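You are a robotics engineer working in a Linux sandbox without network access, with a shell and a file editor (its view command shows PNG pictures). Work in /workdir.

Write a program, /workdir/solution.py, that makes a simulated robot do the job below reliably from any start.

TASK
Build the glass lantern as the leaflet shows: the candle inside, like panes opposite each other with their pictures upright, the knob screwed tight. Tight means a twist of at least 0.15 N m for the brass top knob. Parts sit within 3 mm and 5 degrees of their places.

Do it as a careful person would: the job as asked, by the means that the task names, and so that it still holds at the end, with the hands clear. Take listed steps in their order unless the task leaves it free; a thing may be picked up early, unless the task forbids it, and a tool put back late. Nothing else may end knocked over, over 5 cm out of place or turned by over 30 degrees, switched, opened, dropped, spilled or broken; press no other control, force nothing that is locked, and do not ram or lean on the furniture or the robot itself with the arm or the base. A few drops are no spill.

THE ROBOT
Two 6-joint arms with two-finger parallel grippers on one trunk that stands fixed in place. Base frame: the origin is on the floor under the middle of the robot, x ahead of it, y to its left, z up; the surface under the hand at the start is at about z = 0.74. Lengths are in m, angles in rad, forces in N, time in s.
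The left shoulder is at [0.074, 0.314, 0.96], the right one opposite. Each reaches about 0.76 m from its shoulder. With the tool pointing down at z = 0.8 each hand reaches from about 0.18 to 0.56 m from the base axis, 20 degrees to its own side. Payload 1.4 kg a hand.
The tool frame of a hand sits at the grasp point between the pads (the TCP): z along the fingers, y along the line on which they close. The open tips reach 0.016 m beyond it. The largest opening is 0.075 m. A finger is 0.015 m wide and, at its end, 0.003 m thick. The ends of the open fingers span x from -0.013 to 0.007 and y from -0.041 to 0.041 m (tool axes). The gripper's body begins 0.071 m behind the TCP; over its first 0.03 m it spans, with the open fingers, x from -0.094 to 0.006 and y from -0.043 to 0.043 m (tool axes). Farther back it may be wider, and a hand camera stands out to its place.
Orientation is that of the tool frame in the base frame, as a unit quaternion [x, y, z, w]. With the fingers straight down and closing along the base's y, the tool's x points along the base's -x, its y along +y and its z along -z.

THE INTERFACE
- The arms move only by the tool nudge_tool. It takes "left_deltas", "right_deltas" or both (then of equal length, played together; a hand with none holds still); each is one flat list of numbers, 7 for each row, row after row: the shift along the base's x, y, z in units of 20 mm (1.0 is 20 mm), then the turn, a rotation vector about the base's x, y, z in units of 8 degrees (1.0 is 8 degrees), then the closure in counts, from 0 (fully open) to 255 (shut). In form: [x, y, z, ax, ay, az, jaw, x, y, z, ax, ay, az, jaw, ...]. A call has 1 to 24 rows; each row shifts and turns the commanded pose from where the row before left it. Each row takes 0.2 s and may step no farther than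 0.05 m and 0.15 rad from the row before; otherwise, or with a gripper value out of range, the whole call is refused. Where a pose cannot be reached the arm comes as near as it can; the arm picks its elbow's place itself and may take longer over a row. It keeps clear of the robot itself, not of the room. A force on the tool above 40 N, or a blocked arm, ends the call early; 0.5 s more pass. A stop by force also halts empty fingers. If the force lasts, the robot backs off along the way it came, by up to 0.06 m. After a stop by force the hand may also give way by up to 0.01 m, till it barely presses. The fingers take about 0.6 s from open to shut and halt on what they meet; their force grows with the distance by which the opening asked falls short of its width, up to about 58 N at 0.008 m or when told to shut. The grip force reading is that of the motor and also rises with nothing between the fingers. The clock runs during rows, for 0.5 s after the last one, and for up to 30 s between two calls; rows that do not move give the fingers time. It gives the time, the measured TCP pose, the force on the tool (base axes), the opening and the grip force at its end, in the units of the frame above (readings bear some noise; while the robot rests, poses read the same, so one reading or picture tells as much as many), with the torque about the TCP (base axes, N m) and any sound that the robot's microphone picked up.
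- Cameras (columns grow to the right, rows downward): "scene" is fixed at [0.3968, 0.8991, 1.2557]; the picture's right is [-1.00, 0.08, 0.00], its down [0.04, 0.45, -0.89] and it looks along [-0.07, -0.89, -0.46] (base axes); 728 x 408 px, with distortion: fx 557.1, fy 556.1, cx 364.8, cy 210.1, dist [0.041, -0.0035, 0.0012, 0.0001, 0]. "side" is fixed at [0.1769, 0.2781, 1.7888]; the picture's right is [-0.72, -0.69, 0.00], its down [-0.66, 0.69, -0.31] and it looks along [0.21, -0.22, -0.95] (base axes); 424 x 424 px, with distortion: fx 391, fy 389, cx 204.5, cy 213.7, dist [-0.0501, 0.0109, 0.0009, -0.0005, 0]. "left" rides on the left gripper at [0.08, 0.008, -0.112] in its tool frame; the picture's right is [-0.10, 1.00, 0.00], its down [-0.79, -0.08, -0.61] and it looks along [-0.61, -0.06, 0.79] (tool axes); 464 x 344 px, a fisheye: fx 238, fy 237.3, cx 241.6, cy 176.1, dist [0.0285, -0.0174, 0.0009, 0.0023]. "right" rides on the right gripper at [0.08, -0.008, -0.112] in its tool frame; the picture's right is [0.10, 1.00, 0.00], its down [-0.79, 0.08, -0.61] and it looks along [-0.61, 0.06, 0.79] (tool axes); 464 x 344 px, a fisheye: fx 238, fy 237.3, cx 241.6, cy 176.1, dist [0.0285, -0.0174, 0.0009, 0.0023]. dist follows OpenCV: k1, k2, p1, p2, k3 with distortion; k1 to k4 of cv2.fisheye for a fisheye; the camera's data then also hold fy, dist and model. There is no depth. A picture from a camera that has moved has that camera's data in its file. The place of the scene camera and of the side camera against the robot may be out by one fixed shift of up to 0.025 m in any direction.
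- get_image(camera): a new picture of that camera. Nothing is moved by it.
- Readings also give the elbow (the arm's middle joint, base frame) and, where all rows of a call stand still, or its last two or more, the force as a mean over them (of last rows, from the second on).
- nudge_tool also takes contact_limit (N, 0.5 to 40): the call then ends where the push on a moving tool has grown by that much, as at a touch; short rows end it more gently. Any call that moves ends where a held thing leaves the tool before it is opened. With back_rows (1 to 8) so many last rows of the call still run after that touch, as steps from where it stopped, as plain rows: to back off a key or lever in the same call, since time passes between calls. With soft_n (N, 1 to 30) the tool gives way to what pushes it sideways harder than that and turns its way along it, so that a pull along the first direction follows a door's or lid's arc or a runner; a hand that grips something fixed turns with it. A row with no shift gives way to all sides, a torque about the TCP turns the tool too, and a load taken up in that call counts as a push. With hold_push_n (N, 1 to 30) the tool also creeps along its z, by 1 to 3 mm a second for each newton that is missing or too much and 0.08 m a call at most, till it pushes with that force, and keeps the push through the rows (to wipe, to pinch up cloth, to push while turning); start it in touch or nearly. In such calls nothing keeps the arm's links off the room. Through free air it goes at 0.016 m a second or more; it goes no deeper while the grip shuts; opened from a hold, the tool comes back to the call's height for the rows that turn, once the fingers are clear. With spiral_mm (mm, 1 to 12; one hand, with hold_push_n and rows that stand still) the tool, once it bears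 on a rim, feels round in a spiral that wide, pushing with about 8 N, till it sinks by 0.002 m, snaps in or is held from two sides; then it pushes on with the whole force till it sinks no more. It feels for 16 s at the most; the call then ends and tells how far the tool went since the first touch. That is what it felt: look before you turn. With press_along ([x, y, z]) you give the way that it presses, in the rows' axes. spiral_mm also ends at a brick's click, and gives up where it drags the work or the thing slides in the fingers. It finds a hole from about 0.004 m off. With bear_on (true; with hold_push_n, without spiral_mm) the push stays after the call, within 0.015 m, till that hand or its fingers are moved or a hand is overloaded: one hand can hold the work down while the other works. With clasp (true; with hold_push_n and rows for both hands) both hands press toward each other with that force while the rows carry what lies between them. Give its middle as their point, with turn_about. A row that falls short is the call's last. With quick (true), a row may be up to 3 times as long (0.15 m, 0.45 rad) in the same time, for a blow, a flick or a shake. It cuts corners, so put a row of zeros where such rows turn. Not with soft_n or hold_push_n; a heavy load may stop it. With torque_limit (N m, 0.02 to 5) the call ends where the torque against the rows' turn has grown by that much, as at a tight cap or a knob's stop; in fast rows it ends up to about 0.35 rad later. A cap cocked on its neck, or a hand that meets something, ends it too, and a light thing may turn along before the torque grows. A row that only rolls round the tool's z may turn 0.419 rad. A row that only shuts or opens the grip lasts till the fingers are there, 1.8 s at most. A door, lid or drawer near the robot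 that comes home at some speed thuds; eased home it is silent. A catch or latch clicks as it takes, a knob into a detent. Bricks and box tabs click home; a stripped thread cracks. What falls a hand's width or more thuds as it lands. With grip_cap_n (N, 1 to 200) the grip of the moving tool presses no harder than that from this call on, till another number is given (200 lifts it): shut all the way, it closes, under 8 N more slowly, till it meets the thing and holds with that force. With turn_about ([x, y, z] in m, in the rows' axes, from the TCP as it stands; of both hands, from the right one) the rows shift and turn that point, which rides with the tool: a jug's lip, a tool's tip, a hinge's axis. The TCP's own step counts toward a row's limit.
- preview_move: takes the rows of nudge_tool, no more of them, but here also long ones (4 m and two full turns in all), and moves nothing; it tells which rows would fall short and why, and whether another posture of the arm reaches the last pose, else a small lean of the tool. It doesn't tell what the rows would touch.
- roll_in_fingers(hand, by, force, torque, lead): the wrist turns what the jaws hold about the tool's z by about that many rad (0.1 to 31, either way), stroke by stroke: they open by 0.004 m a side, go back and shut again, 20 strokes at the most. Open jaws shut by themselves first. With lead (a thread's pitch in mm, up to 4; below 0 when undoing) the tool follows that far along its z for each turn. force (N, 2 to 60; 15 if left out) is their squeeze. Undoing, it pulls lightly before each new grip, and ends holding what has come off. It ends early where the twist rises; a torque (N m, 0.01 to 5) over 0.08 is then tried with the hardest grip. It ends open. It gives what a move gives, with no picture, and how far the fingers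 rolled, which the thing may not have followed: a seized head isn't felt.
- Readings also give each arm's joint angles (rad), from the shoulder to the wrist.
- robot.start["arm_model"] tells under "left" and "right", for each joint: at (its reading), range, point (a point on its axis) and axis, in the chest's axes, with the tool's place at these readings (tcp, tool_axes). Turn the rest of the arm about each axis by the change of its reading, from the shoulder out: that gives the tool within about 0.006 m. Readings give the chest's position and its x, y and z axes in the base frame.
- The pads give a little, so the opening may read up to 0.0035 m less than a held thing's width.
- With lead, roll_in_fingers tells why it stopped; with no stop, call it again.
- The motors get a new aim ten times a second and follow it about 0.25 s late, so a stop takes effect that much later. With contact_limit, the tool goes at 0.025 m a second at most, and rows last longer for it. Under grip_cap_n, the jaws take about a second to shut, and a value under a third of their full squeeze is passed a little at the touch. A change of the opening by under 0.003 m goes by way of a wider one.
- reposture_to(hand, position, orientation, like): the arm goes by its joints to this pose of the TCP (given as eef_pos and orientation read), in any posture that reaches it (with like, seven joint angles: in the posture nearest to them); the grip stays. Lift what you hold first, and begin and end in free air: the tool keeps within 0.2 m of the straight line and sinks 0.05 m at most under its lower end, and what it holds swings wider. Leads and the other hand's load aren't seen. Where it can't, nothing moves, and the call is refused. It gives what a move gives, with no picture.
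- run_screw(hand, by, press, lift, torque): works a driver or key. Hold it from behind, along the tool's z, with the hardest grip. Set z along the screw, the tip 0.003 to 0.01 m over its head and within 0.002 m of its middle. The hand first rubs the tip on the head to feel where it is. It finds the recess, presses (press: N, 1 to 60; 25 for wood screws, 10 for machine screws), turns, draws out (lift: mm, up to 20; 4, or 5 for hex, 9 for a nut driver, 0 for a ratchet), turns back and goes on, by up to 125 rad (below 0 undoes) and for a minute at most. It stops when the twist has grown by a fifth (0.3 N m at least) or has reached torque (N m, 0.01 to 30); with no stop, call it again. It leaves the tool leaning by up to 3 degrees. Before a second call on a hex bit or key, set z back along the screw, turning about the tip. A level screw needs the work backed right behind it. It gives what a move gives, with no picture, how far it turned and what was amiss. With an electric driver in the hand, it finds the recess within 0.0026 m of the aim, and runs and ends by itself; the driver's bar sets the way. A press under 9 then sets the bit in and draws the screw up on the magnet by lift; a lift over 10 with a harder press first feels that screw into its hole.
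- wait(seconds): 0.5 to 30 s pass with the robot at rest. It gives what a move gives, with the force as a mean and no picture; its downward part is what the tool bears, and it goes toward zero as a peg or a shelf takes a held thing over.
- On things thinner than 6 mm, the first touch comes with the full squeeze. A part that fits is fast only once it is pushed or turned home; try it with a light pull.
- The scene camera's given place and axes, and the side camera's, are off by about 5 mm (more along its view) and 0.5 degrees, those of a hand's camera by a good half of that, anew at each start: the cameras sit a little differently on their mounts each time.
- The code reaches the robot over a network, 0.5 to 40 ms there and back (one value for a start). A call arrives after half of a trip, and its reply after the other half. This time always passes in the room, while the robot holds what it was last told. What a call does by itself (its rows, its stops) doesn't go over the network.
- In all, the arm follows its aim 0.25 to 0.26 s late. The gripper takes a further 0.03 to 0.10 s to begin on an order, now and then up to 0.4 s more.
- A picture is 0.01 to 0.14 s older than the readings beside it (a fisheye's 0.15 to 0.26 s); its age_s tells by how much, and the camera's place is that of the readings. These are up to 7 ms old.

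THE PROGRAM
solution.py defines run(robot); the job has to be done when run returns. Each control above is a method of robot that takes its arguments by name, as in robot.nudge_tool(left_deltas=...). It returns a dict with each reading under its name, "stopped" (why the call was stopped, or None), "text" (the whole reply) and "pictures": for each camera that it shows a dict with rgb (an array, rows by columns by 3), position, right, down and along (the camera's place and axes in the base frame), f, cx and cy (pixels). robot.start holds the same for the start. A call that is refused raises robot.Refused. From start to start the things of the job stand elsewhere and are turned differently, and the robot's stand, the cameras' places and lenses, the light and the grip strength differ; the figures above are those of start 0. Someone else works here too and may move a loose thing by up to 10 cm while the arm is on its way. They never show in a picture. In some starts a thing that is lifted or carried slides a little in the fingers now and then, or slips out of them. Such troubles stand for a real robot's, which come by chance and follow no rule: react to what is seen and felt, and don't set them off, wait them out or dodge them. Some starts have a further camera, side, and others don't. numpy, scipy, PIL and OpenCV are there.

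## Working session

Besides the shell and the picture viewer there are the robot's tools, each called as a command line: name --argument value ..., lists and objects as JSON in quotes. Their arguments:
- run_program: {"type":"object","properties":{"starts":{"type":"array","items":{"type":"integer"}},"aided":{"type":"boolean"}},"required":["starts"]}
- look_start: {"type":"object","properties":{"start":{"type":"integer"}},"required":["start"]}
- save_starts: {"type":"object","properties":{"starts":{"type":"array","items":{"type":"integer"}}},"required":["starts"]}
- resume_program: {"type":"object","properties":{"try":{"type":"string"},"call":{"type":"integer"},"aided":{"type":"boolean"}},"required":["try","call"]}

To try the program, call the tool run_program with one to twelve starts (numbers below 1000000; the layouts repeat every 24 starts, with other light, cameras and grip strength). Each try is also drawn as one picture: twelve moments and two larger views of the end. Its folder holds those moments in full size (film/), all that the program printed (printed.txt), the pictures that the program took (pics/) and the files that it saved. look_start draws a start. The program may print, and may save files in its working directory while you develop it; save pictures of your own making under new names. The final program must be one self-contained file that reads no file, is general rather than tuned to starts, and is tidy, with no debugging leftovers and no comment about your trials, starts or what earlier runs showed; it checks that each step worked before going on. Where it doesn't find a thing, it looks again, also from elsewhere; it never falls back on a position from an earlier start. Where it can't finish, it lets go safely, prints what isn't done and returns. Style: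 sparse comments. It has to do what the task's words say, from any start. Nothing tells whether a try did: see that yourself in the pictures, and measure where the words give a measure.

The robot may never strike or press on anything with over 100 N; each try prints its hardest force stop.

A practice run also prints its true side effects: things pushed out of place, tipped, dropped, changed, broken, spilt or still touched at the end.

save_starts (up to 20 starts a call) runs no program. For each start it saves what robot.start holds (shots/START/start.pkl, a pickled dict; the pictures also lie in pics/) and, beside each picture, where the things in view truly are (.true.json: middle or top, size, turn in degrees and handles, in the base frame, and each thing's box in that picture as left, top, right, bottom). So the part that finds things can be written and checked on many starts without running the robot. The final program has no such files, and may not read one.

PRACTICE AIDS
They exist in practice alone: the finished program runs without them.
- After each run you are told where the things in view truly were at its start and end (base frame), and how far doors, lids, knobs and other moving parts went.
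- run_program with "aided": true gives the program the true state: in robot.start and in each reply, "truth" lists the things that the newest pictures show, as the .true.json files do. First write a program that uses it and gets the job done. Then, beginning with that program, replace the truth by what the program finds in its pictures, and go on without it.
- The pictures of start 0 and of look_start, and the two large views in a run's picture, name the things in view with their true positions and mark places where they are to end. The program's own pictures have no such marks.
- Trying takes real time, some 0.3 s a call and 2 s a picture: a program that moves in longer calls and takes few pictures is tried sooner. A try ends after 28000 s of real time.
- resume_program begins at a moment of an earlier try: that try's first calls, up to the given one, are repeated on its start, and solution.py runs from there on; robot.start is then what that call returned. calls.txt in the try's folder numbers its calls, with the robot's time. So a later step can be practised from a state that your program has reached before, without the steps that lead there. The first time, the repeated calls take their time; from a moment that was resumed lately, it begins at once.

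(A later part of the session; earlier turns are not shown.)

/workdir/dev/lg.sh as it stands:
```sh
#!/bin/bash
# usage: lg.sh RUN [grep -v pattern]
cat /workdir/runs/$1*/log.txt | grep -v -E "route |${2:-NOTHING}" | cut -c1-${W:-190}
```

```bash
cd /workdir; ls; ls dev src; wc -l src/*.py; W=200 dev/lg.sh 021 | sed -n '/insert cup/,+60p' | head -90
```

```text
__pycache__
dev
pics
runs
shots
solution.py
src
start0
v
dev:
cal0.py
cal_24.pkl
cal_25.pkl
cal_26.pkl
cal_27.pkl
cal_28.pkl
cal_29.pkl
cal_30.pkl
cal_31.pkl
cal_32.pkl
cal_33.pkl
cal_34.pkl
cal_35.pkl
cfg.json
col.pkl
col.py
e1.py
e2.py
e3.py
e4.py
ed.py
fake.py
find1.py
harness.py
k1.py
kin.py
lg.sh
lib.py
mk.sh
model.py
model2.py
mont.py
mv.py
pfit.py
s1.pkl
s2.pkl
sight.py
states
sv_24
sv_25
sv_26
sv_27
sv_28
sv_29
sv_30
sv_31
sv_32
sv_33
sv_34
sv_35
tr.py
trace.py
vis0.py
x1.py
x2.py
x3.py
xbase.py

src:
a_geom.py
b_shape.py
c_view.py
d_arm.py
e_calib.py
f_find.py
g_bench.py
h_hands.py
i_fit.py
j_job.py
  193 src/a_geom.py
  174 src/b_shape.py
  207 src/c_view.py
  153 src/d_arm.py
   63 src/e_calib.py
  123 src/f_find.py
  260 src/g_bench.py
  163 src/h_hands.py
  170 src/i_fit.py
  168 src/j_job.py
 1674 total
114  insert cup
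117   work 85 54 off[5.4 0.3 29.9][0.2 -2.8 -0.2] rel[3.1 -1.3 -3.2] t2 g[-4.7 -0.1 31.5][0.2 2.1 -0.0]
126   work 84 59 off[-4.1 -0.8 18.4][0.1 1.6 0.1] rel[1.4 -0.6 -0.6] t5 g[-3.1 -0.3 28.1][-0.0 0.3 -0.0]
134   work 83 60 off[0.1 -0.8 16.2][-0.4 0.7 0.0] rel[1.3 -0.6 0.2] t3 g[-3.2 -0.3 27.8][0.0 -0.2 -0.0]
135   work 84 61 off[-0.1 -0.9 16.4][-0.4 1.0 0.0] rel[1.1 -0.7 0.4] t3 g[-3.1 -0.3 27.6][0.1 -0.5 -0.0]
136   work 84 57 off[0.6 -0.9 15.6][-0.4 0.2 0.0] rel[1.6 -0.6 -0.4] t3 g[-3.4 -0.4 28.5][0.1 0.3 -0.0]
140   work 84 52 off[1.8 0.7 14.1][0.2 2.1 -0.2] rel[4.4 0.1 -3.0] t3 g[-7.1 -0.8 30.7][0.2 -1.9 -0.0]
143   work 84 53 off[-0.7 -0.7 17.4][0.2 -3.3 -0.1] rel[2.4 0.2 -2.6] t1 g[-4.1 -0.7 30.1][0.2 1.4 -0.0]
144     slide [0.7 3.1 10.6][0.6 -3.6 -0.3] aim z 4.0 F [-0.8  0.1 -0.3]
145   work 86 57 off[-1.8 3.4 13.2][0.8 -2.6 -0.2] rel[1.6 -0.0 -0.8] t1 g[-3.2 -0.3 28.3][-0.1 0.3 -0.0]
146     slide [0.8 3.1 24.9][0.5 -0.7 -0.4] aim z 20.0 F [-2.1 -1.4  0. ]
147   work 85 53 off[3.1 3.2 21.1][0.6 -3.1 -0.3] rel[3.5 -1.0 -3.9] t2 g[-4.9 -0.1 32.0][-0.1 2.7 -0.0]
149   work 81 58 off[-2.1 0.2 20.1][0.3 2.0 0.2] rel[1.5 -0.2 -0.9] t5 g[-3.3 -0.4 28.5][-0.4 0.7 -0.0]
153   work 84 57 off[1.7 -0.8 14.8][0.3 0.1 -0.1] rel[1.4 -0.1 -1.2] t3 g[-3.6 -0.4 28.9][-0.5 0.6 -0.0]
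156   work 84 56 off[-1.1 1.4 18.0][0.3 -0.0 0.1] rel[1.3 -0.3 -1.0] t3 g[-3.4 -0.4 28.7][-0.6 0.5 -0.0]
161   work 83 60 off[-0.5 0.8 15.6][0.0 -0.3 0.3] rel[1.9 -0.8 -0.4] t3 g[-3.3 -0.3 28.5][-0.5 0.8 -0.0]
162   work 83 58 off[-0.8 0.8 15.8][-0.0 0.0 0.3] rel[1.6 -0.8 -0.1] t3 g[-3.2 -0.3 28.2][-0.4 0.4 -0.0]
165   work 85 58 off[0.9 0.7 15.5][0.3 -0.6 -0.3] rel[1.9 -0.2 -1.5] t3 g[-3.7 -0.5 29.1][-0.5 0.8 -0.0]
166     slide [2.8 4.0 11.1][0.8 -0.9 -0.3] aim z 4.0 F [-2.1 -2.5  0.1]
167   work 83 57 off[2.8 3.4 10.5][0.8 -1.3 -0.3] rel[2.4 -0.0 -1.5] t2 g[-3.8 -0.5 29.5][-0.6 1.1 -0.0]
168     slide [2.6 0.7 21.0][0.2 -0.5 -0.2] aim z 20.0 F [-0.7  0.  -0.6]
169   work 85 51 off[5.1 1.0 18.3][0.3 -1.9 -0.2] rel[4.0 -0.4 -4.7] t3 g[-5.0 -0.5 32.3][-0.6 2.5 -0.0]
177   work 82 54 off[-0.5 -0.5 19.6][0.2 0.6 -0.2] rel[2.4 0.1 -2.4] t5 g[-3.8 -0.5 30.0][-0.8 1.9 -0.0]
180   work 82 55 off[-0.1 -1.0 15.9][0.0 1.1 0.0] rel[1.8 0.3 -2.2] t5 g[-3.6 -0.5 29.3][-0.9 0.9 -0.0]
186   work 81 55 off[0.6 0.8 13.9][-0.0 -1.3 0.3] rel[2.5 0.3 -3.1] t3 g[-4.1 -0.5 30.5][-1.0 2.0 -0.0]
195   work 81 56 off[-1.3 -1.2 15.9][-0.2 1.4 -0.1] rel[1.9 -0.6 -2.1] t5 g[-3.7 -0.5 29.4][-1.0 1.0 -0.0]
200   work 84 56 off[0.8 0.5 17.1][0.3 0.3 -0.1] rel[2.1 -0.4 -1.9] t3 g[-3.8 -0.5 29.4][-1.0 0.6 -0.0]
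201     slide [0.9 0.2 6.9][0.5 0.3 -0.1] aim z 4.0 F [-0.6 -0.6 -0.3]
202   work 81 57 off[0.9 0.3 6.3][0.1 4.6 -0.0] rel[2.8 0.4 -2.7] t3 g[-6.4 -0.9 29.7][-0.7 -3.8 -0.1]
203     slide [-0.0 -1.6 20.1][-0.2 0.4 0.0] aim z 20.0 F [ 1.9  2.8 -0.7]
204   work 86 56 off[-0.4 -2.4 18.9][0.1 -4.6 0.2] rel[2.2 -0.6 -2.2] t1 g[-4.2 -0.7 30.4][-0.9 1.2 -0.0]
207   work 82 57 off[-0.1 1.3 17.7][0.3 -0.7 0.1] rel[3.2 -0.1 -2.3] t4 g[-4.0 -0.6 30.3][-1.2 1.8 -0.0]
209   work 83 56 off[0.2 0.9 17.8][0.6 0.2 0.0] rel[2.5 0.2 -2.2] t4 g[-3.9 -0.5 30.0][-1.5 1.4 -0.0]
210   work 83 56 off[-0.2 0.9 18.1][0.7 0.9 0.1] rel[2.2 0.2 -1.9] t4 g[-3.9 -0.5 29.7][-1.5 0.7 -0.1]
212   work 83 57 off[0.7 -1.5 14.0][-0.3 0.2 -0.2] rel[2.4 -0.0 -2.0] t4 g[-3.9 -0.5 30.0][-1.5 1.3 -0.0]
214   work 81 57 off[0.6 -1.5 14.2][-0.2 0.7 -0.2] rel[1.6 -1.4 -3.8] t4 g[-4.0 -0.6 29.8][-1.5 0.7 -0.1]
217   work 83 58 off[1.1 1.2 16.9][-0.0 -0.8 0.2] rel[2.2 0.4 -2.1] t3 g[-4.0 -0.6 30.1][-1.5 1.2 -0.0]
218     slide [1.3 2.5 7.5][0.3 -0.9 0.3] aim z 4.0 F [ 0.   0.1 -0.2]
219   work 82 56 off[0.7 2.2 7.7][0.2 4.1 0.3] rel[3.0 0.3 -2.3] t3 g[-6.6 -0.8 30.0][-1.4 -3.9 -0.1]
220     slide [0.5 0.2 17.9][-0.3 0.2 -0.1] aim z 20.0 F [ 1.1  1.  -0.4]
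221   work 86 58 off[0.4 0.3 17.5][-0.2 -5.2 0.1] rel[2.5 -0.0 -2.6] t2 g[-4.2 -0.6 30.5][-1.4 1.4 -0.1]
222   work 86 57 off[-0.2 0.3 17.8][-0.2 -4.5 0.1] rel[2.0 -0.1 -2.2] t2 g[-4.0 -0.6 30.0][-1.5 0.8 -0.1]
223   work 85 54 off[-0.4 0.3 18.1][-0.1 -4.2 0.1] rel[1.8 -0.1 -1.9] t2 g[-3.9 -0.5 29.8][-1.5 0.5 -0.1]
226   work 81 58 off[-1.5 -0.4 14.8][0.0 -0.8 0.5] rel[2.2 0.5 -2.2] t3 g[-3.8 -0.5 29.9][-1.6 1.1 -0.1]
228   work 83 57 off[1.1 0.1 14.6][0.2 0.2 -0.2] rel[2.1 0.2 -2.4] t4 g[-3.9 -0.5 30.2][-1.8 1.2 -0.1]
230   work 82 58 off[1.1 -0.7 15.0][0.0 -0.1 -0.2] rel[1.8 0.3 -2.0] t4 g[-3.9 -0.5 30.1][-1.7 1.4 -0.1]
235   work 83 59 off[0.5 -0.2 16.2][-0.0 -0.0 0.1] rel[2.3 0.2 -2.8] t4 g[-3.9 -0.5 30.1][-1.8 1.5 -0.1]
236     slide [0.8 0.2 8.8][0.4 -0.2 0.1] aim z 4.0 F [ 0.1  1.  -0.6]
237   work 81 56 off[0.7 0.6 8.1][0.2 5.0 0.1] rel[3.7 1.0 -2.9] t4 g[-6.7 -0.8 30.2][-1.6 -3.8 -0.1]
238     slide [0.4 -0.8 19.8][-0.1 0.3 -0.1] aim z 20.0 F [ 0.1  0.  -0.7]
238 TROUBLE Trying again: the cup would not go in.
238  insert cup
240   work 88 55 off[0.1 -0.5 25.7][0.1 -5.7 -0.1] rel[2.8 0.3 -3.3] t2 g[-4.5 -0.5 31.3][-1.6 1.9 -0.1]
243   work 79 56 off[-3.5 0.4 17.4][0.1 1.0 0.1] rel[1.8 0.6 -2.6] t5 g[-3.8 -0.5 29.8][-1.7 0.7 -0.1]
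245   work 83 58 off[-0.2 -0.5 14.5][-0.1 0.1 0.2] rel[1.8 -0.1 -2.5] t4 g[-3.8 -0.5 29.8][-1.6 1.1 -0.1]
246     slide [0.6 1.0 7.5][0.1 -0.0 0.2] aim z 4.0 F [-0.8  1.3 -0.7]
247   work 83 55 off[1.0 1.4 7.4][-0.0 4.7 0.2] rel[3.2 0.5 -2.7] t4 g[-6.7 -0.8 30.2][-1.5 -3.6 -0.1]
248     slide [1.9 -2.2 15.8][-0.6 0.5 0.0] aim z 20.0 F [-0.3 -1.1 -0.7]
249   work 86 51 off[3.9 -3.2 14.3][-0.9 -4.8 -0.1] rel[4.1 0.3 -3.8] t2 g[-5.2 -0.2 31.8][-1.2 1.7 -0.1]
253   work 81 55 off[-3.2 -0.3 17.5][-0.4 1.1 0.1] rel[2.1 -0.0 -1.5] t5 g[-3.5 -0.4 29.1][-1.1 0.8 -0.1]
257   work 83 58 off[2.4 0.7 14.6][0.2 -0.6 -0.4] rel[2.2 0.5 -2.4] t3 g[-4.1 -0.7 30.1][-1.3 1.0 -0.1]
322  insert cup
324   work 85 54 off[1.7 -0.5 24.0][0.1 -2.0 0.0] rel[3.2 -0.3 -4.0] t3 g[-4.7 -0.5 31.6][-1.1 2.2 -0.1]
328   work 83 55 off[-2.2 2.3 19.2][0.0 1.3 0.0] rel[1.8 -0.0 -1.8] t5 g[-3.7 -0.4 29.3][-1.1 1.0 -0.1]
333   work 83 57 off[1.0 -0.9 16.6][0.1 0.6 -0.2] rel[1.9 0.1 -1.4] t4 g[-3.6 -0.5 29.2][-1.0 0.5 -0.2]
335   work 83 55 off[0.3 -0.9 14.8][-0.2 -0.1 -0.1] rel[2.1 -0.5 -1.3] t3 g[-3.8 -0.5 29.3][-0.8 0.7 -0.1]
336   work 83 57 off[0.6 -0.7 14.3][-0.0 -0.4 -0.1] rel[2.4 -0.4 -1.7] t3 g[-3.9 -0.6 29.8][-1.0 1.0 -0.1]
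337   work 84 58 off[0.3 -0.7 14.5][-0.0 -0.0 -0.1] rel[2.2 -0.4 -1.5] t3 g[-3.9 -0.5 29.5][-1.0 0.6 -0.2]
338     slide [0.6 -0.2 8.2][0.3 -0.2 -0.2] aim z 4.0 F [-0.1  0.6  1.3]
339   work 85 54 off[1.9 0.3 6.5][-0.0 2.7 -0.1] rel[4.7 -0.3 -4.5] t3 g[-7.6 -0.6 31.4][-0.7 -2.3 -0.2]
340     slide [0.7 -0.8 17.6][-0.4 0.4 0.1] aim z 20.0 F [-0.2  0.  -0.6]
341   work 84 54 off[-1.3 -0.9 18.9][-0.4 -2.0 0.1] rel[2.1 0.0 -2.1] t1 g[-4.2 -0.6 29.8][-0.7 0.2 -0.2]
346   work 84 56 off[0.5 1.3 16.2][-0.1 -0.2 0.3] rel[1.7 0.5 -1.8] t3 g[-3.8 -0.5 29.4][-0.7 0.3 -0.2]
348   work 82 53 off[1.2 1.0 14.2][-0.3 3.0 0.1] rel[5.3 -0.3 -3.8] t4 g[-7.6 -0.7 31.3][-0.5 -2.5 -0.2]
353   work 82 56 off[-3.0 -0.8 18.1][0.1 -2.3 0.1] rel[1.7 -0.6 -1.9] t1 g[-4.0 -0.5 29.4][-0.5 -0.2 -0.2]
357   work 83 56 off[-1.4 1.0 17.4][0.1 0.6 0.1] rel[2.2 -0.4 -1.6] t3 g[-3.8 -0.6 28.9][-0.6 -0.7 -0.2]
360   work 85 57 off[1.4 0.4 17.7][0.0 -0.7 0.0] rel[1.2 0.2 -1.3] t2 g[-3.8 -0.5 29.2][-0.6 0.1 -0.2]
365   work 82 56 off[-0.5 -0.6 14.3][-0.1 0.2 0.0] rel[1.4 -0.2 -1.7] t3 g[-3.8 -0.5 29.1][-0.6 -0.1 -0.2]
366     slide [0.2 1.0 8.7][0.3 0.0 0.1] aim z 4.0 F [-0.4 -0.2 -0.1]
367   work 84 53 off[2.4 1.1 6.2][0.1 2.5 0.1] rel[5.1 0.5 -3.8] t3 g[-7.6 -0.7 31.3][-0.3 -2.7 -0.2]
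368     slide [0.3 -0.9 17.3][-0.3 0.4 0.0] aim z 20.0 F [ 0.2  0.5 -0.3]
369   work 86 56 off[-0.7 -1.5 18.4][-0.1 -2.8 -0.0] rel[2.3 0.3 -2.7] t1 g[-4.2 -0.7 30.0][-0.5 0.5 -0.2]
372   work 81 54 off[-2.1 1.4 16.6][-0.2 0.0 0.3] rel[2.3 0.3 -1.4] t3 g[-3.8 -0.5 29.2][-0.5 0.3 -0.2]
377   work 84 58 off[1.1 -0.2 15.6][0.1 0.7 -0.0] rel[1.2 -0.4 -0.4] t3 g[-3.5 -0.4 28.3][-0.5 -0.5 -0.2]
379   work 84 57 off[0.4 0.0 15.7][0.3 -0.1 -0.0] rel[1.3 0.0 -1.3] t3 g[-3.8 -0.4 29.1][-0.5 -0.2 -0.2]
380     slide [0.1 3.1 9.9][0.9 -0.3 0.1] aim z 4.0 F [ 0.3 -0.2  0.6]
381   work 85 58 off[-0.5 3.0 11.1][0.7 0.2 0.0] rel[1.2 0.0 -0.9] t3 g[-3.4 -0.3 28.1][-0.3 -0.8 -0.2]
382     slide [-1.2 0.3 19.1][-0.1 0.0 -0.1] aim z 20.0 F [-0.1  0.7 -0.9]
383   work 84 54 off[0.3 0.0 17.0][-0.0 -1.3 -0.0] rel[2.2 -0.6 -2.0] t2 g[-4.0 -0.3 30.0][-0.4 0.7 -0.2]
384   work 84 61 off[-1.5 -0.1 19.3][-0.2 0.5 -0.0] rel[0.8 -0.7 0.3] t2 g[-3.1 -0.3 27.6][-0.2 -1.2 -0.2]
```

```bash
cd /workdir; cat src/h_hands.py
```

```text
# ---------------------------------------------------------------- handling

# Width in the jaws, height of the pads, lowest level for the fingers, the way along which they come and go,
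# squeeze, and how far above its seat the part first meets the lantern.
Hold = collections.namedtuple('Hold', 'width height lowest approach force entry')
HOLDS = {
    'plinth': Hold(0.044, 0.02, 0.016, 0.028, 45, 0),
    'cup': Hold(0.052, 0.019, 0.0138, 0.028, 25, 0.012),
    'candle': Hold(0.0404, 0.03, 0.0235, 0.028, 15, 0.0205),
    'post': Hold(0.018, 0.1, 0, 0.042, 30, 0.011),
    'pane': Hold(0.003, 0.093, 0, 0.042, 50, 0.131),
    'roof': Hold(0.04, 0.022, 0.0145, 0.028, 45, 0.011),
    'cowl': Hold(0.056, 0.006, 0.0015, 0.024, 25, 0.026),
    'knob': Hold(0.028, 0.0195, 0.006, 0.024, 25, 0.004),
}
PITCHES = (0, -10, 10, -20, 20, -30, 30, -40, 40, -50, 50)
HOVER, LIFT = 0.014, 0.025
IN_JAWS = (0.003, 3e-4, 0.002, 0.005, 0.05, 0.005)
FINGER_PROFILE = np.vstack([part.points for part in FINGERS[1]])
Plan = collections.namedtuple('Plan', 'cost arm grasp lean start end')


def up(height):
    return shift(0, 0, height)


def lifted(T, height):
    """The shift that lifts a thing out of its place: along its axis if it stands, else straight up."""
    return shift(*height * (T[:3, 2] if lean(T) < 0.2 else Z))


def back(T, distance):
    return T @ shift(0, 0, -distance)


def grasps(thing, pitch):
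    """Tool poses in the thing's frame, with the jaws closing along its y."""
    hold, R = HOLDS[thing.name], ry(rad(pitch)) @ DOWN
    p = hold.height * Z - R @ [-0.002, 0, 0.008]
    p[2] = max(p[2], hold.lowest - (FINGER_PROFILE @ R[2]).min())
    if thing.name == 'pane':  # the fingers have to fit between the posts
        return [pose(R, p - (0.022 + 0.00085 * pitch) * X)] * (-40 <= pitch <= 0)
    return [pose(R, p + y * Y) for y in ((-0.048, 0.048) if thing.shape is PLINTH else (0,))]


def jaws_for(thing, gap):
    return min(FULL_OPENING, HOLDS[thing.name].width + gap)


def stance(thing, angle):
    """The thing's pose once the jaws have shut, and the opening to start from; a pane can be tipped towards the robot in its slot."""
    level = rz(heading(thing.pose))
    T = pose(level @ rx(rad(angle) * np.sign(level[0, 1])), thing.pose[:3, 3]) if thing.name == 'pane' else thing.pose
    return T, jaws_for(thing, 0.016 + 0.24 * norm((T - thing.pose)[:3, 2]))


class Hands(Bench):
    """Picking parts up and putting them down, by sight."""

    def best_turn(self, arm, thing, T, jaw, grasp, rise):
        """The turn of the thing's pose T that suits the grasp best, and its cost."""
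        options, hand, approach = [], Hand(jaw), HOLDS[thing.name].approach
        for S in turns(thing.shape.folds):
            tool = T @ S @ grasp
            q = arm.solve(tool)
            slack = leeway(q)
            if slack > 0.02:
                slack = min(slack, leeway(arm.solve(lifted(T, rise) @ tool)), leeway(arm.solve(back(tool, approach))))
            if slack > 0.02:
                options.append((0.02 / slack + 0.05 * abs(q[5]) + 2 * abs(tool[2, 1]), T @ S, tool))
        best = np.inf, None
        for cost, U, tool in sorted(options, key=lambda item: item[0]):
            if cost + 0.2 < best[0] and self.clearance(arm, arm.solve(tool), hand, thing) > 0:
                gap = min(self.clearance(arm, arm.solve(P), hand, thing) for P in (up(0.01) @ tool, back(tool, approach)))
                if gap > 0.002 and cost + 0.002 / min(gap, 0.01) < best[0]:
                    best = cost + 0.002 / min(gap, 0.01), U
        return best

    def plan(self, thing, goal, rise, pitches=PITCHES):
        """The best way for one arm to take the thing from where it is to the goal, or None."""
        best, hull = Plan(np.inf, *[None] * 5), apply(thing.pose, thing.shape.hull)
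        sunk = -min(0, hull[:, 2].min() - TABLE, self.boards[1].distance(hull).min())
        for angle, pitch, arm in itertools.product((0, 3, 5, 7) if thing.name == 'pane' else (0,), pitches, self.arms):
            cost, (T, jaw) = abs(pitch) / 60 + angle / 30, stance(thing, angle)
            for grasp in grasps(thing, pitch) if cost + 0.5 < best.cost else ():
                first, start = self.best_turn(arm, thing, up(sunk) @ T, jaw, grasp, LIFT)
                if cost + first < best.cost:
                    last, end = self.best_turn(arm, thing, goal, jaws_for(thing, 0.016), grasp, rise)
                    best = min(best, Plan(cost + first + last, arm, grasp, angle, start, end), key=lambda plan: plan.cost)
        return best if best.arm else None

    def pick(self, thing, plan):
        """Takes the thing as planned; returns False where it turns out to lie otherwise."""
        arm, hold = plan.arm, HOLDS[thing.name]
        planned = thing.pose = aligned(thing.pose, plan.start, thing.shape.folds)
        tool, arm.jaw = plan.start @ plan.grasp, stance(thing, plan.lean)[1]
        stations = [back(plan.grasp, d) for d in (0.07, 0.055) if leeway(arm.solve(back(tool, d))) > 0.01][:1]
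        stations.append(back(plan.grasp, min(0.03, hold.approach)))
        if thing.name == 'pane':  # edge on, it would hardly show
            stations = [shift(0, -0.055 * np.sign(planned[0, 1]), 0) @ back(plan.grasp, hold.approach)]
        for station in stations:
            self.travel(arm, stance(thing, plan.lean)[0] @ station)
            if not self.resight(thing, [arm.look()]):
                thing.lose('is not where it was')
            off = untwist(inv(planned) @ thing.pose)
            if norm(off[:3]) > 0.008 or norm(off[3:]) > 0.15:
                return False
        start, arm.jaw = stance(thing, plan.lean)
        tool = start @ plan.grasp
        if thing.name == 'pane':
            self.travel(arm, back(tool, hold.approach))
        for distance in (hold.approach if thing.name == 'pane' else 0.024, 0.012):
            arm.settle(back(tool, distance), 0.0015)
        arm.slide(tool, 0.004)
        arm.settle(tool)
        arm.set_jaw(0, grip_cap_n=hold.force)
        arm.set_jaw(0)
        if not -0.0045 < arm.opening - hold.width < 0.003 or arm.opening < 4e-4:
            self.let_go(arm, jaws_for(thing, 0.03))
            thing.lose('was missed')
        off = untwist(inv(start) @ arm.tool() @ inv(plan.grasp)) * [1, 0, 1, 0, 1, 0]
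        arm.held, arm.plan, arm.grip, arm.width = thing, plan, inv(twist(off) @ plan.grasp), arm.opening
        if not arm.slide(lifted(start, LIFT) @ arm.tool(), 0.005):
            raise Trouble('the %s could not be lifted' % thing.name)
        if thing.name != 'pane':
            self.sight_held(arm.look(), True)
        return True

    def sight_held(self, view, doubt=False):
        """Refits the held part in the jaws, where it can slide and pitch but not leave their plane."""
        arm, thing = view.arm, view.arm.held
        start, others = view.tool @ arm.grip, self.others(thing)
        fits = [Fit([view], thing.shape, start, IN_JAWS, 3, others)]
        if doubt or fits[0].match < 0.7 * arm.match:
            seeds = [view.tool @ twist([x, 0, z, 0, a, 0]) @ arm.grip for x, z, a in
                     ((0, 0, 0), (0.003, 0, 0), (-0.003, 0, 0), (0, 0.004, 0), (0, 0, 0.06), (0, 0, -0.06))]
            fits += [Fit([view], thing.shape, start, IN_JAWS, 8, others, seed) for seed in seeds]
        fit = max(fits, key=lambda fit: fit.match)
        arm.grip, arm.match, thing.pose = inv(view.tool) @ fit.pose, fit.match, fit.pose
        return fit

    @staticmethod
    def let_go(arm, opening):
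        arm.held = None
        arm.set_jaw(opening)
        ways = [back(arm.tool(), distance) for distance in (0.045, 0.037, 0.03, 0.022, 0.01)]
        arm.slide(next((T for T in ways if leeway(arm.solve(T)) > 0.01), ways[-1]), 0.008)

    def set_down(self, arm, goal):
        """Puts the held part down on a level surface."""
        thing = arm.held
        self.travel(arm, up(LIFT) @ goal @ inv(arm.grip))
        self.sight_held(arm.look())
        tool = goal @ inv(arm.grip)
        arm.slide(up(0.008) @ tool)
        arm.settle(up(0.008) @ tool)
        arm.slide(up(-0.003) @ tool, 0.003)
        self.let_go(arm, jaws_for(thing, 0.012))
        thing.pose = goal
        if not self.resight(thing, [arm.look()]):
            thing.lose('is not where it was put')
```

```bash
cd /workdir; cat src/i_fit.py src/j_job.py
```

```text
# ---------------------------------------------------------------- fitting parts in

POST_SEATS = [S @ shift(0.05, 0.05, 0.026) for S in turns(4)]
PANE_SEATS = [S @ shift(0, 0.05, 0.026) for S in turns(4)]
CUP_SEAT, CANDLE_SEAT, ROOF_SEAT, COWL_SEAT, KNOB_SEAT = (up(z) for z in (0.014, 0.0175, 0.146, 0.178, 0.194))
THREAD, PITCH = 0.006, 0.001
TIGHT = 0.23  # N m beyond the running friction, well over the 0.15 asked for


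class Fitter(Hands):
    """Lowering a held part into its seat, steered by what the cameras see of both."""

    def seated(self):
        return [thing for thing in self.things if thing.seat is not None]

    def set_plinth(self, T):
        self.plinth.pose = T
        for thing in self.seated():
            thing.pose = T @ thing.seat @ thing.play

    def supports(self, thing, seat):
        """The loose parts of the lantern into or onto which this one goes."""
        if thing.name in ('pane', 'roof'):
            return [post for post in self.seated() if post.name == 'post' and norm((post.seat - seat)[:2, 3]) < 0.08]
        return [self.roof] if thing.name in ('cowl', 'knob') else []

    def target(self, thing, seat):
        """The seat's pose, shifted and turned as the tops of its supports stand."""
        supports = self.supports(thing, seat)
        if not supports:
            return self.plinth.pose @ seat
        due, found = (np.array([apply(inv(seat) @ part.seat @ (part.play if loose else np.eye(4)), part.shape.bounds[1] * Z)
                                for part in supports]) for loose in (False, True))
        turn = np.cross(due, found - due)[:, 2].sum() / ((due[:, :2] ** 2).sum() + 1e-4)
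        return self.plinth.pose @ seat @ pose(rz(turn), (found - due).mean(0) * [1, 1, 0])

    def sight_work(self, views, reach=4):
        """Fits the lantern, its loose parts, the held part and the second camera's drift to the pictures, all at once."""
        arm, held = views[0].arm, views[0].arm.held
        base = Link(self.plinth.pose, [0.002, 0.002, 7e-4, 0.004, 0.004, 0.015])
        parts = {self.plinth: [base]}
        for thing in self.seated():
            if thing.name in ('post', 'roof'):
                parts[thing] = [base, Link(thing.seat @ thing.play, [4e-4, 4e-4, 2e-4, 0.004, 0.004, 0.02])]
        if held:
            parts[held] = [Link(views[0].tool @ arm.grip, IN_JAWS)]
        centre = self.plinth.middle + 0.1 * Z
        drift = [Link(shift(*centre), [0.002] * 3 + [0.008] * 3), Link(shift(*-centre))]
        pairs = list(itertools.product(views, parts))
        sights = [(view, thing.shape, drift * (view is not views[0]) + parts[thing], self.others(thing)) for view, thing in pairs]
        adjust([sight for sight in sights if sight[0] is not views[0] or sight[1] not in PANES], reach)  # edge on, a pane misleads
        matches, counts, _ = adjust(sights, 1.5)
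        for thing in self.seated():
            thing.play = inv(thing.seat) @ parts[thing][1].pose if thing in parts else thing.play
        self.set_plinth(base.pose)
        if held:
            held.pose = parts[held][0].pose
            arm.grip = inv(views[0].tool) @ held.pose
        matches, counts = matches.reshape(len(views), -1), counts.reshape(len(views), -1)
        self.debug = sights, matches, counts, list(parts)
        return dict(zip(parts, (matches * counts).sum(0) / np.maximum(counts.sum(0), 1)))

    def watch(self, holder, seat):
        """Brings the free hand to where it sees the held part and its supports from the side."""
        arm, thing = holder.other, holder.held
        lowest, hover = holder.solve(self.plinth.pose @ seat @ inv(holder.grip)), holder.q
        normal, hand = (self.plinth.pose @ seat)[:3, 1], Hand(FULL_OPENING)
        worth = (lambda way: abs(way @ normal)) if thing.name == 'pane' else (lambda way: 1)
        for T in self.viewpoints(arm, self.supports(thing, seat) + [thing], (0.24, 0.28, 0.33), (10, 22, 34), worth):
            gaps = [self.clearance(arm, arm.solve(T), hand, alone=False) for holder.q in (lowest, hover)]
            if min(gaps) > 0.015:
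                arm.jaw = FULL_OPENING
                return self.travel(arm, T, alone=False)
        raise Trouble('the %s cannot be watched' % thing.name)

    def insert(self, arm, seat):
        thing, entry = arm.held, HOLDS[arm.held.name].entry
        watched = thing.name in ('pane', 'roof')

        def goal(height):
            return self.target(thing, seat) @ up(height) @ inv(arm.grip)

        def look(reach=4):
            views = [arm.look()] + [arm.other.look() for _ in range(watched)]
            if thing.name != 'pane':
                self.sight_held(views[0])
            matches = self.sight_work(views, reach)
            if max(matches[part] for part in (self.plinth, self.roof) if part in matches) < 0.4:
                self.plinth.lose('is not where it was')
            return untwist(inv(self.target(thing, seat)) @ thing.pose)

        self.travel(arm, goal(entry + HOVER))
        if watched:
            self.watch(arm, seat)
        for attempt in range(5):
            look(8)
            for k in range(6):
                arm.settle(goal(entry + 0.004), 0.001, arm.grip[:3, 3])
                off = look()
                if norm(off[:2]) < 6e-4 + 1e-4 * k and norm(off[3:]) < 0.012 + 0.002 * k:
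                    break
            for level in (entry - 0.005, entry - 0.018) if thing.name == 'pane' else (entry - 0.007,):
                arm.slide(shift(*(level - 0.001 - off[2]) * self.plinth.pose[:3, 2]) @ arm.tool(), 0.002)
                off = look()
                if off[2] > max(level + 0.003, 0.002) or norm(off[3:5]) > 0.04:
                    break
            else:
                arm.slide(goal(-0.005), 0.004)
                if look()[2] < 0.002:
                    return
            arm.slide(goal(entry + 0.008), 0.004, loaded=True)
        raise Trouble('the %s would not go in' % thing.name)

    def misfit(self, thing, views):
        """How the part lies against its seat, or None if it does not show there."""
        self.sight_work(views)
        due = self.target(thing, thing.seat)
        fit = Fit(views, thing.shape, due, [0.002] * 3 + [0.02] * 3, 5, self.others(thing))
        return untwist(inv(due) @ fit.pose) if fit.match > 0.4 else None

    def check(self, thing, arm):
        """Makes sure that a part sits in its place now that it is let go, if need be from other sides."""
        for again in (False, True):
            views = self.look_at(arm, thing, 0.2, 2) if again else [arm.look()]
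            off = self.misfit(thing, views) if views else None
            if off is not None and norm(off[:3]) < 0.0025 and norm(off[3:5]) < rad(4):
                return
        thing.lose('does not sit in its place')

    # ---- the knob

    def screw(self, arm):
        """Runs the knob down its thread stroke by stroke, from the grip that set it on, and tightens it."""
        knob, height = self.knob, THREAD
        grasp, start = grasps(knob, 0)[0], pose(rz(heading(inv(self.target(knob, KNOB_SEAT)) @ knob.pose)))

        def at(angle):
            return self.target(knob, KNOB_SEAT) @ start @ pose(rz(-angle), (height - 5e-4) * Z) @ grasp

        def turn(a, b, step, **options):
            return arm.follow([arm.solve(at(angle)) for angle in np.linspace(a, b, int(abs(b - a) / step) + 2)[1:]], True, **options)

        first, last = (max([0] + list(itertools.takewhile(lambda a: leeway(arm.solve(at(way * a))) > 0.06, np.arange(0.1, 4, 0.1)))) * way
                       for way in (-1, 1))
        knob.seat, arm.held, angle, running = KNOB_SEAT @ up(height), None, 0, []
        for _ in range(int(2 * np.pi * THREAD / PITCH * 1.6 / max(last - first, 1)) + 2):
            free = turn(angle, last, 0.08, rest=0, torque_limit=0.12)
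            running += [arm.torque[2]] * free
            arm.set_jaw(jaws_for(knob, 0.014))
            turn(min(np.linspace(first, last, 100), key=lambda a: norm(arm.solve(at(a)) - arm.q)), first, 0.14)
            arm.settle(at(first))
            off = self.misfit(knob, [arm.look()])
            if off is None:
                self.let_go(arm, FULL_OPENING)
                knob.lose('is not on its stud')
            height, angle = height + off[2], first
            knob.seat, home = KNOB_SEAT @ up(height), not free and height < 0.0018
            arm.settle(at(first))
            arm.set_jaw(0, grip_cap_n=50 if home else 20)
            twists = [0]
            while home and angle < min(last, first + 1.2):
                turn(angle, angle + 0.04, 0.04, rest=3)
                angle += 0.04
                twists.append(arm.torque[2] - np.median(running or [0.05]))
                if np.mean(twists[-2:]) > TIGHT:
                    return self.let_go(arm, jaws_for(knob, 0.02))
        self.let_go(arm, FULL_OPENING)
        raise Trouble('the knob does not come tight')


# ---------------------------------------------------------------- the job

class Builder(Fitter):
    def reach(self, arm, thing, T, pitches):
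        """How easily the arm brings the thing down to T, obstacles aside."""
        rise = max(HOLDS[thing.name].entry + HOVER, HOLDS[thing.name].approach)
        return max(min(leeway(arm.solve(up(h) @ T @ S @ grasps(thing, pitch)[0])) for h in (0, rise)) - abs(pitch) / 400
                   for pitch in pitches for S in turns(min(4, thing.shape.folds)))

    def stroke(self, x, y):
        """How far a hand could turn above the knob of a lantern that stood here."""
        above, grasp = shift(x, y, TABLE + HOLDS['knob'].approach) @ KNOB_SEAT, grasps(self.knob, 0)[0]
        return max(sum(leeway(arm.solve(above @ S @ grasp)) > 0.04 for S in turns(12)) for arm in self.arms) * np.pi / 6

    def in_way(self, thing, site):
        """How far the thing keeps from the plinth's edge, were the plinth at the site."""
        outline = apply(inv(site) @ thing.pose, thing.shape.rind)[:, :2]
        return abs(outline).max(1).min() - 0.07

    def sites(self):
        """Places for the lantern with room around them and within easy reach, the best first."""
        found, small, stroke = [], [self.cup, self.candle, self.cowl, self.knob], functools.cache(self.stroke)
        for x, y, yaw in itertools.product(np.arange(0.25, 0.44, 0.015), np.arange(-0.09, 0.22, 0.015), rad(np.arange(0, 90, 15))):
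            T = pose(rz(yaw), [x, y, TABLE])
            room = min(0.03, apply(T, PLINTH.hull)[:, 0].min() - self.depth[0] + 0.015, self.in_way(self.roof, T))
            room = min([room] + [self.in_way(board, T) for board in self.boards if room > 0.008])
            if room > 0.008 and stroke(x, y):
                ease = min(self.reach(self.left, self.panes[0], T @ seat, (0, -20, -40)) for seat in PANE_SEATS)
                ease = min(ease, self.reach(self.right, self.roof, T @ ROOF_SEAT, (0, -20, 20)), 0.2) + 0.04 * min(stroke(x, y), 3.5)
                crowd = [thing for thing in small if self.in_way(thing, T) < 0.022]
                found.append((ease + 2 * room - 0.03 * len(crowd) - 0.03 * norm((T - self.plinth.pose)[:3, 3]), ease, room, crowd, T))
        return sorted(found, key=lambda item: -item[0])

    def spots(self, thing, site):
        """Free level places for a part, those that both arms reach best first."""
        found, radius = [], thing.shape.bounds[1][0]
        for x, y in itertools.product(np.arange(self.depth[0] + radius + 0.025, 0.56, 0.02), np.arange(-0.45, 0.3, 0.02)):
            place = np.array([x, y, TABLE + 0.011])
            rack, board = (board.distance(place - 0.005 * Z)[0] for board in self.boards)
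            inside = (self.boards[1].shape.bounds[1] - abs(apply(inv(self.boards[1].pose), place)))[:2].min()
            room = min(other.distance(place + 0.008 * Z)[0] for other in self.things + self.fixtures[1:] if other is not thing)
            room = min(room, rack, abs(apply(inv(site), place)[:2]).max() - 0.09, board + 0.01 if inside < 0 else inside + 0.02) - radius
            if room > 0.022:
                cost = max(np.hypot(x - 0.06, y - 0.3), np.hypot(x - 0.06, y + 0.3)) - min(room, 0.05)
                found.append((cost, shift(x, y, TABLE + 0.012 * (inside > 0))))
        return [T for _, T in sorted(found, key=lambda item: item[0])]

    def fetch(self, thing, goal, rise, pitches=PITCHES):
        """Picks the thing up with a grasp that suits the goal too, or returns None if there is no such grasp."""
        for arm in self.arms:
            if arm.held is thing:
                end = self.best_turn(arm, thing, goal, jaws_for(thing, 0.016), arm.plan.grasp, rise)[1]
                return None if end is None else arm.plan._replace(end=end)
            if arm.held:
                self.set_down(arm, arm.plan.start)
        for _ in range(4):
            plan = self.plan(thing, goal, rise, pitches)
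            if plan is None or self.pick(thing, plan):
                return plan
        raise Trouble('the %s keeps moving' % thing.name)

    def stage(self, thing, site, suits=lambda: True):
        """Moves the thing to a free spot: one that suits, or else one from which more can be done."""
        spots = [T for T in self.spots(thing, site) if norm((T - thing.pose)[:3]) > 0.05]
        spots = spots[:20] + spots[20::max(1, len(spots) // 40)]
        for choosy, T in itertools.product((True, False), spots):
            thing.pose, was = T, thing.pose
            good, thing.pose = not choosy or suits(), was
            plan = good and self.fetch(thing, T, LIFT)
            if plan:
                return self.set_down(plan.arm, plan.end)
        raise Trouble('there is no spot for the %s' % thing.name)

    def place_plinth(self):
        """Clears a site and moves the plinth there; both arms then take their bearings on it."""
        for *_, crowd, site in self.sites()[:12]:
            if self.plan(self.plinth, site, LIFT):
                break
        for thing in crowd:
            self.stage(thing, site)
        plan = self.fetch(self.plinth, site, LIFT)
        if plan is None:
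            raise Trouble('there is no way to carry the plinth')
        self.set_down(plan.arm, plan.end)
        for view in self.look_at(self.left, self.plinth, 0.26, 3) + self.look_at(self.right, self.plinth, 0.26, 2):
            view.place()
            fit = search([view], PLINTH, [self.plinth.pose], 0.01, [0.01] * 3 + [0.05] * 3, self.others(self.plinth))
            if fit.match > 0.75:
                self.calibration.add(view, self.plinth, fit)

    def bring(self, thing, seat):
        """Picks the part up for its seat, by way of free spots where one grasp will not do."""
        task = thing, self.plinth.pose @ seat, HOLDS[thing.name].entry + HOVER, (0,) if thing is self.knob else PITCHES
        for hop in range(4):
            plan = self.fetch(*task)
            if plan:
                return plan
            if thing.name in ('post', 'pane'):
                break
            self.stage(thing, self.plinth.pose, lambda: self.plan(*task))
        raise Trouble('there is no way to carry the %s' % thing.name)

    def fit_in(self, thing, seat):
        plan = self.bring(thing, seat)
        arm, seat = plan.arm, aligned(seat, inv(self.plinth.pose) @ plan.end, thing.shape.folds)
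        self.insert(arm, seat)
        if thing is self.knob:
            self.screw(arm)
        else:
            self.let_go(arm, jaws_for(thing, 0.012))
            thing.seat, thing.pose = seat, self.plinth.pose @ seat
        self.check(thing, arm.other if thing.name == 'pane' else arm)

    def sides(self):
        """The panes' seats, like ones opposite; the pane that is hardest to reach has first choice."""
        far, things = self.panes[-1], self.things
        self.things = [thing for thing in things if thing not in self.panes]
        plans = [self.plan(far, self.plinth.pose @ seat, HOLDS['pane'].entry + HOVER) for seat in PANE_SEATS]
        self.things, first = things, np.argmin([plan.cost if plan else np.inf for plan in plans])
        order = sorted(self.panes[::-1], key=lambda pane: pane.shape is not far.shape)
        return [PANE_SEATS[(first + (0, 2, 1, 3)[order.index(pane)]) % 4] for pane in self.panes]

    def agenda(self):
        """The leaflet's steps, in their order: what each is called and how it is done."""
        yield 'finding the parts', self.survey
        yield 'the plinth', self.place_plinth
        parts = [(self.cup, CUP_SEAT), (self.candle, CANDLE_SEAT), *zip(self.posts, POST_SEATS), *zip(self.panes, self.sides()),
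                 (self.roof, ROOF_SEAT), (self.cowl, COWL_SEAT), (self.knob, KNOB_SEAT @ up(THREAD))]
        for thing, seat in parts:
            yield 'the ' + thing.name, functools.partial(self.fit_in, thing, seat)

    def persist(self, step):
        """Tries a step a few times, looking first for whatever has gone astray."""
        for tries_left in range(4, -1, -1):
            try:
                for thing in self.things:
                    if thing.lost:
                        self.find(thing)
                return step()
            except (Trouble, self.robot.Refused) as trouble:
                if not tries_left:
                    raise
                print('Trying again: %s.' % trouble)

    def withdraw(self):
        """Puts back whatever is still held and takes the hands away."""
        for arm in sorted(self.arms, key=lambda arm: arm.held is not None):
            try:
                if arm.held:
                    self.set_down(arm, arm.plan.start)
                self.park(arm)
            except (Trouble, self.robot.Refused) as trouble:
                print('The %s hand is not clear: %s.' % (arm.name, trouble))


def run(robot):
    builder = Builder(robot)
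    for name, step in builder.agenda():
        try:
            builder.persist(step)
        except (Trouble, robot.Refused) as trouble:
            print('Not done: %s and all steps after it, as %s.' % (name, trouble))
            break
    else:
        print('The lantern is built and its knob is tight.')
    builder.withdraw()
```

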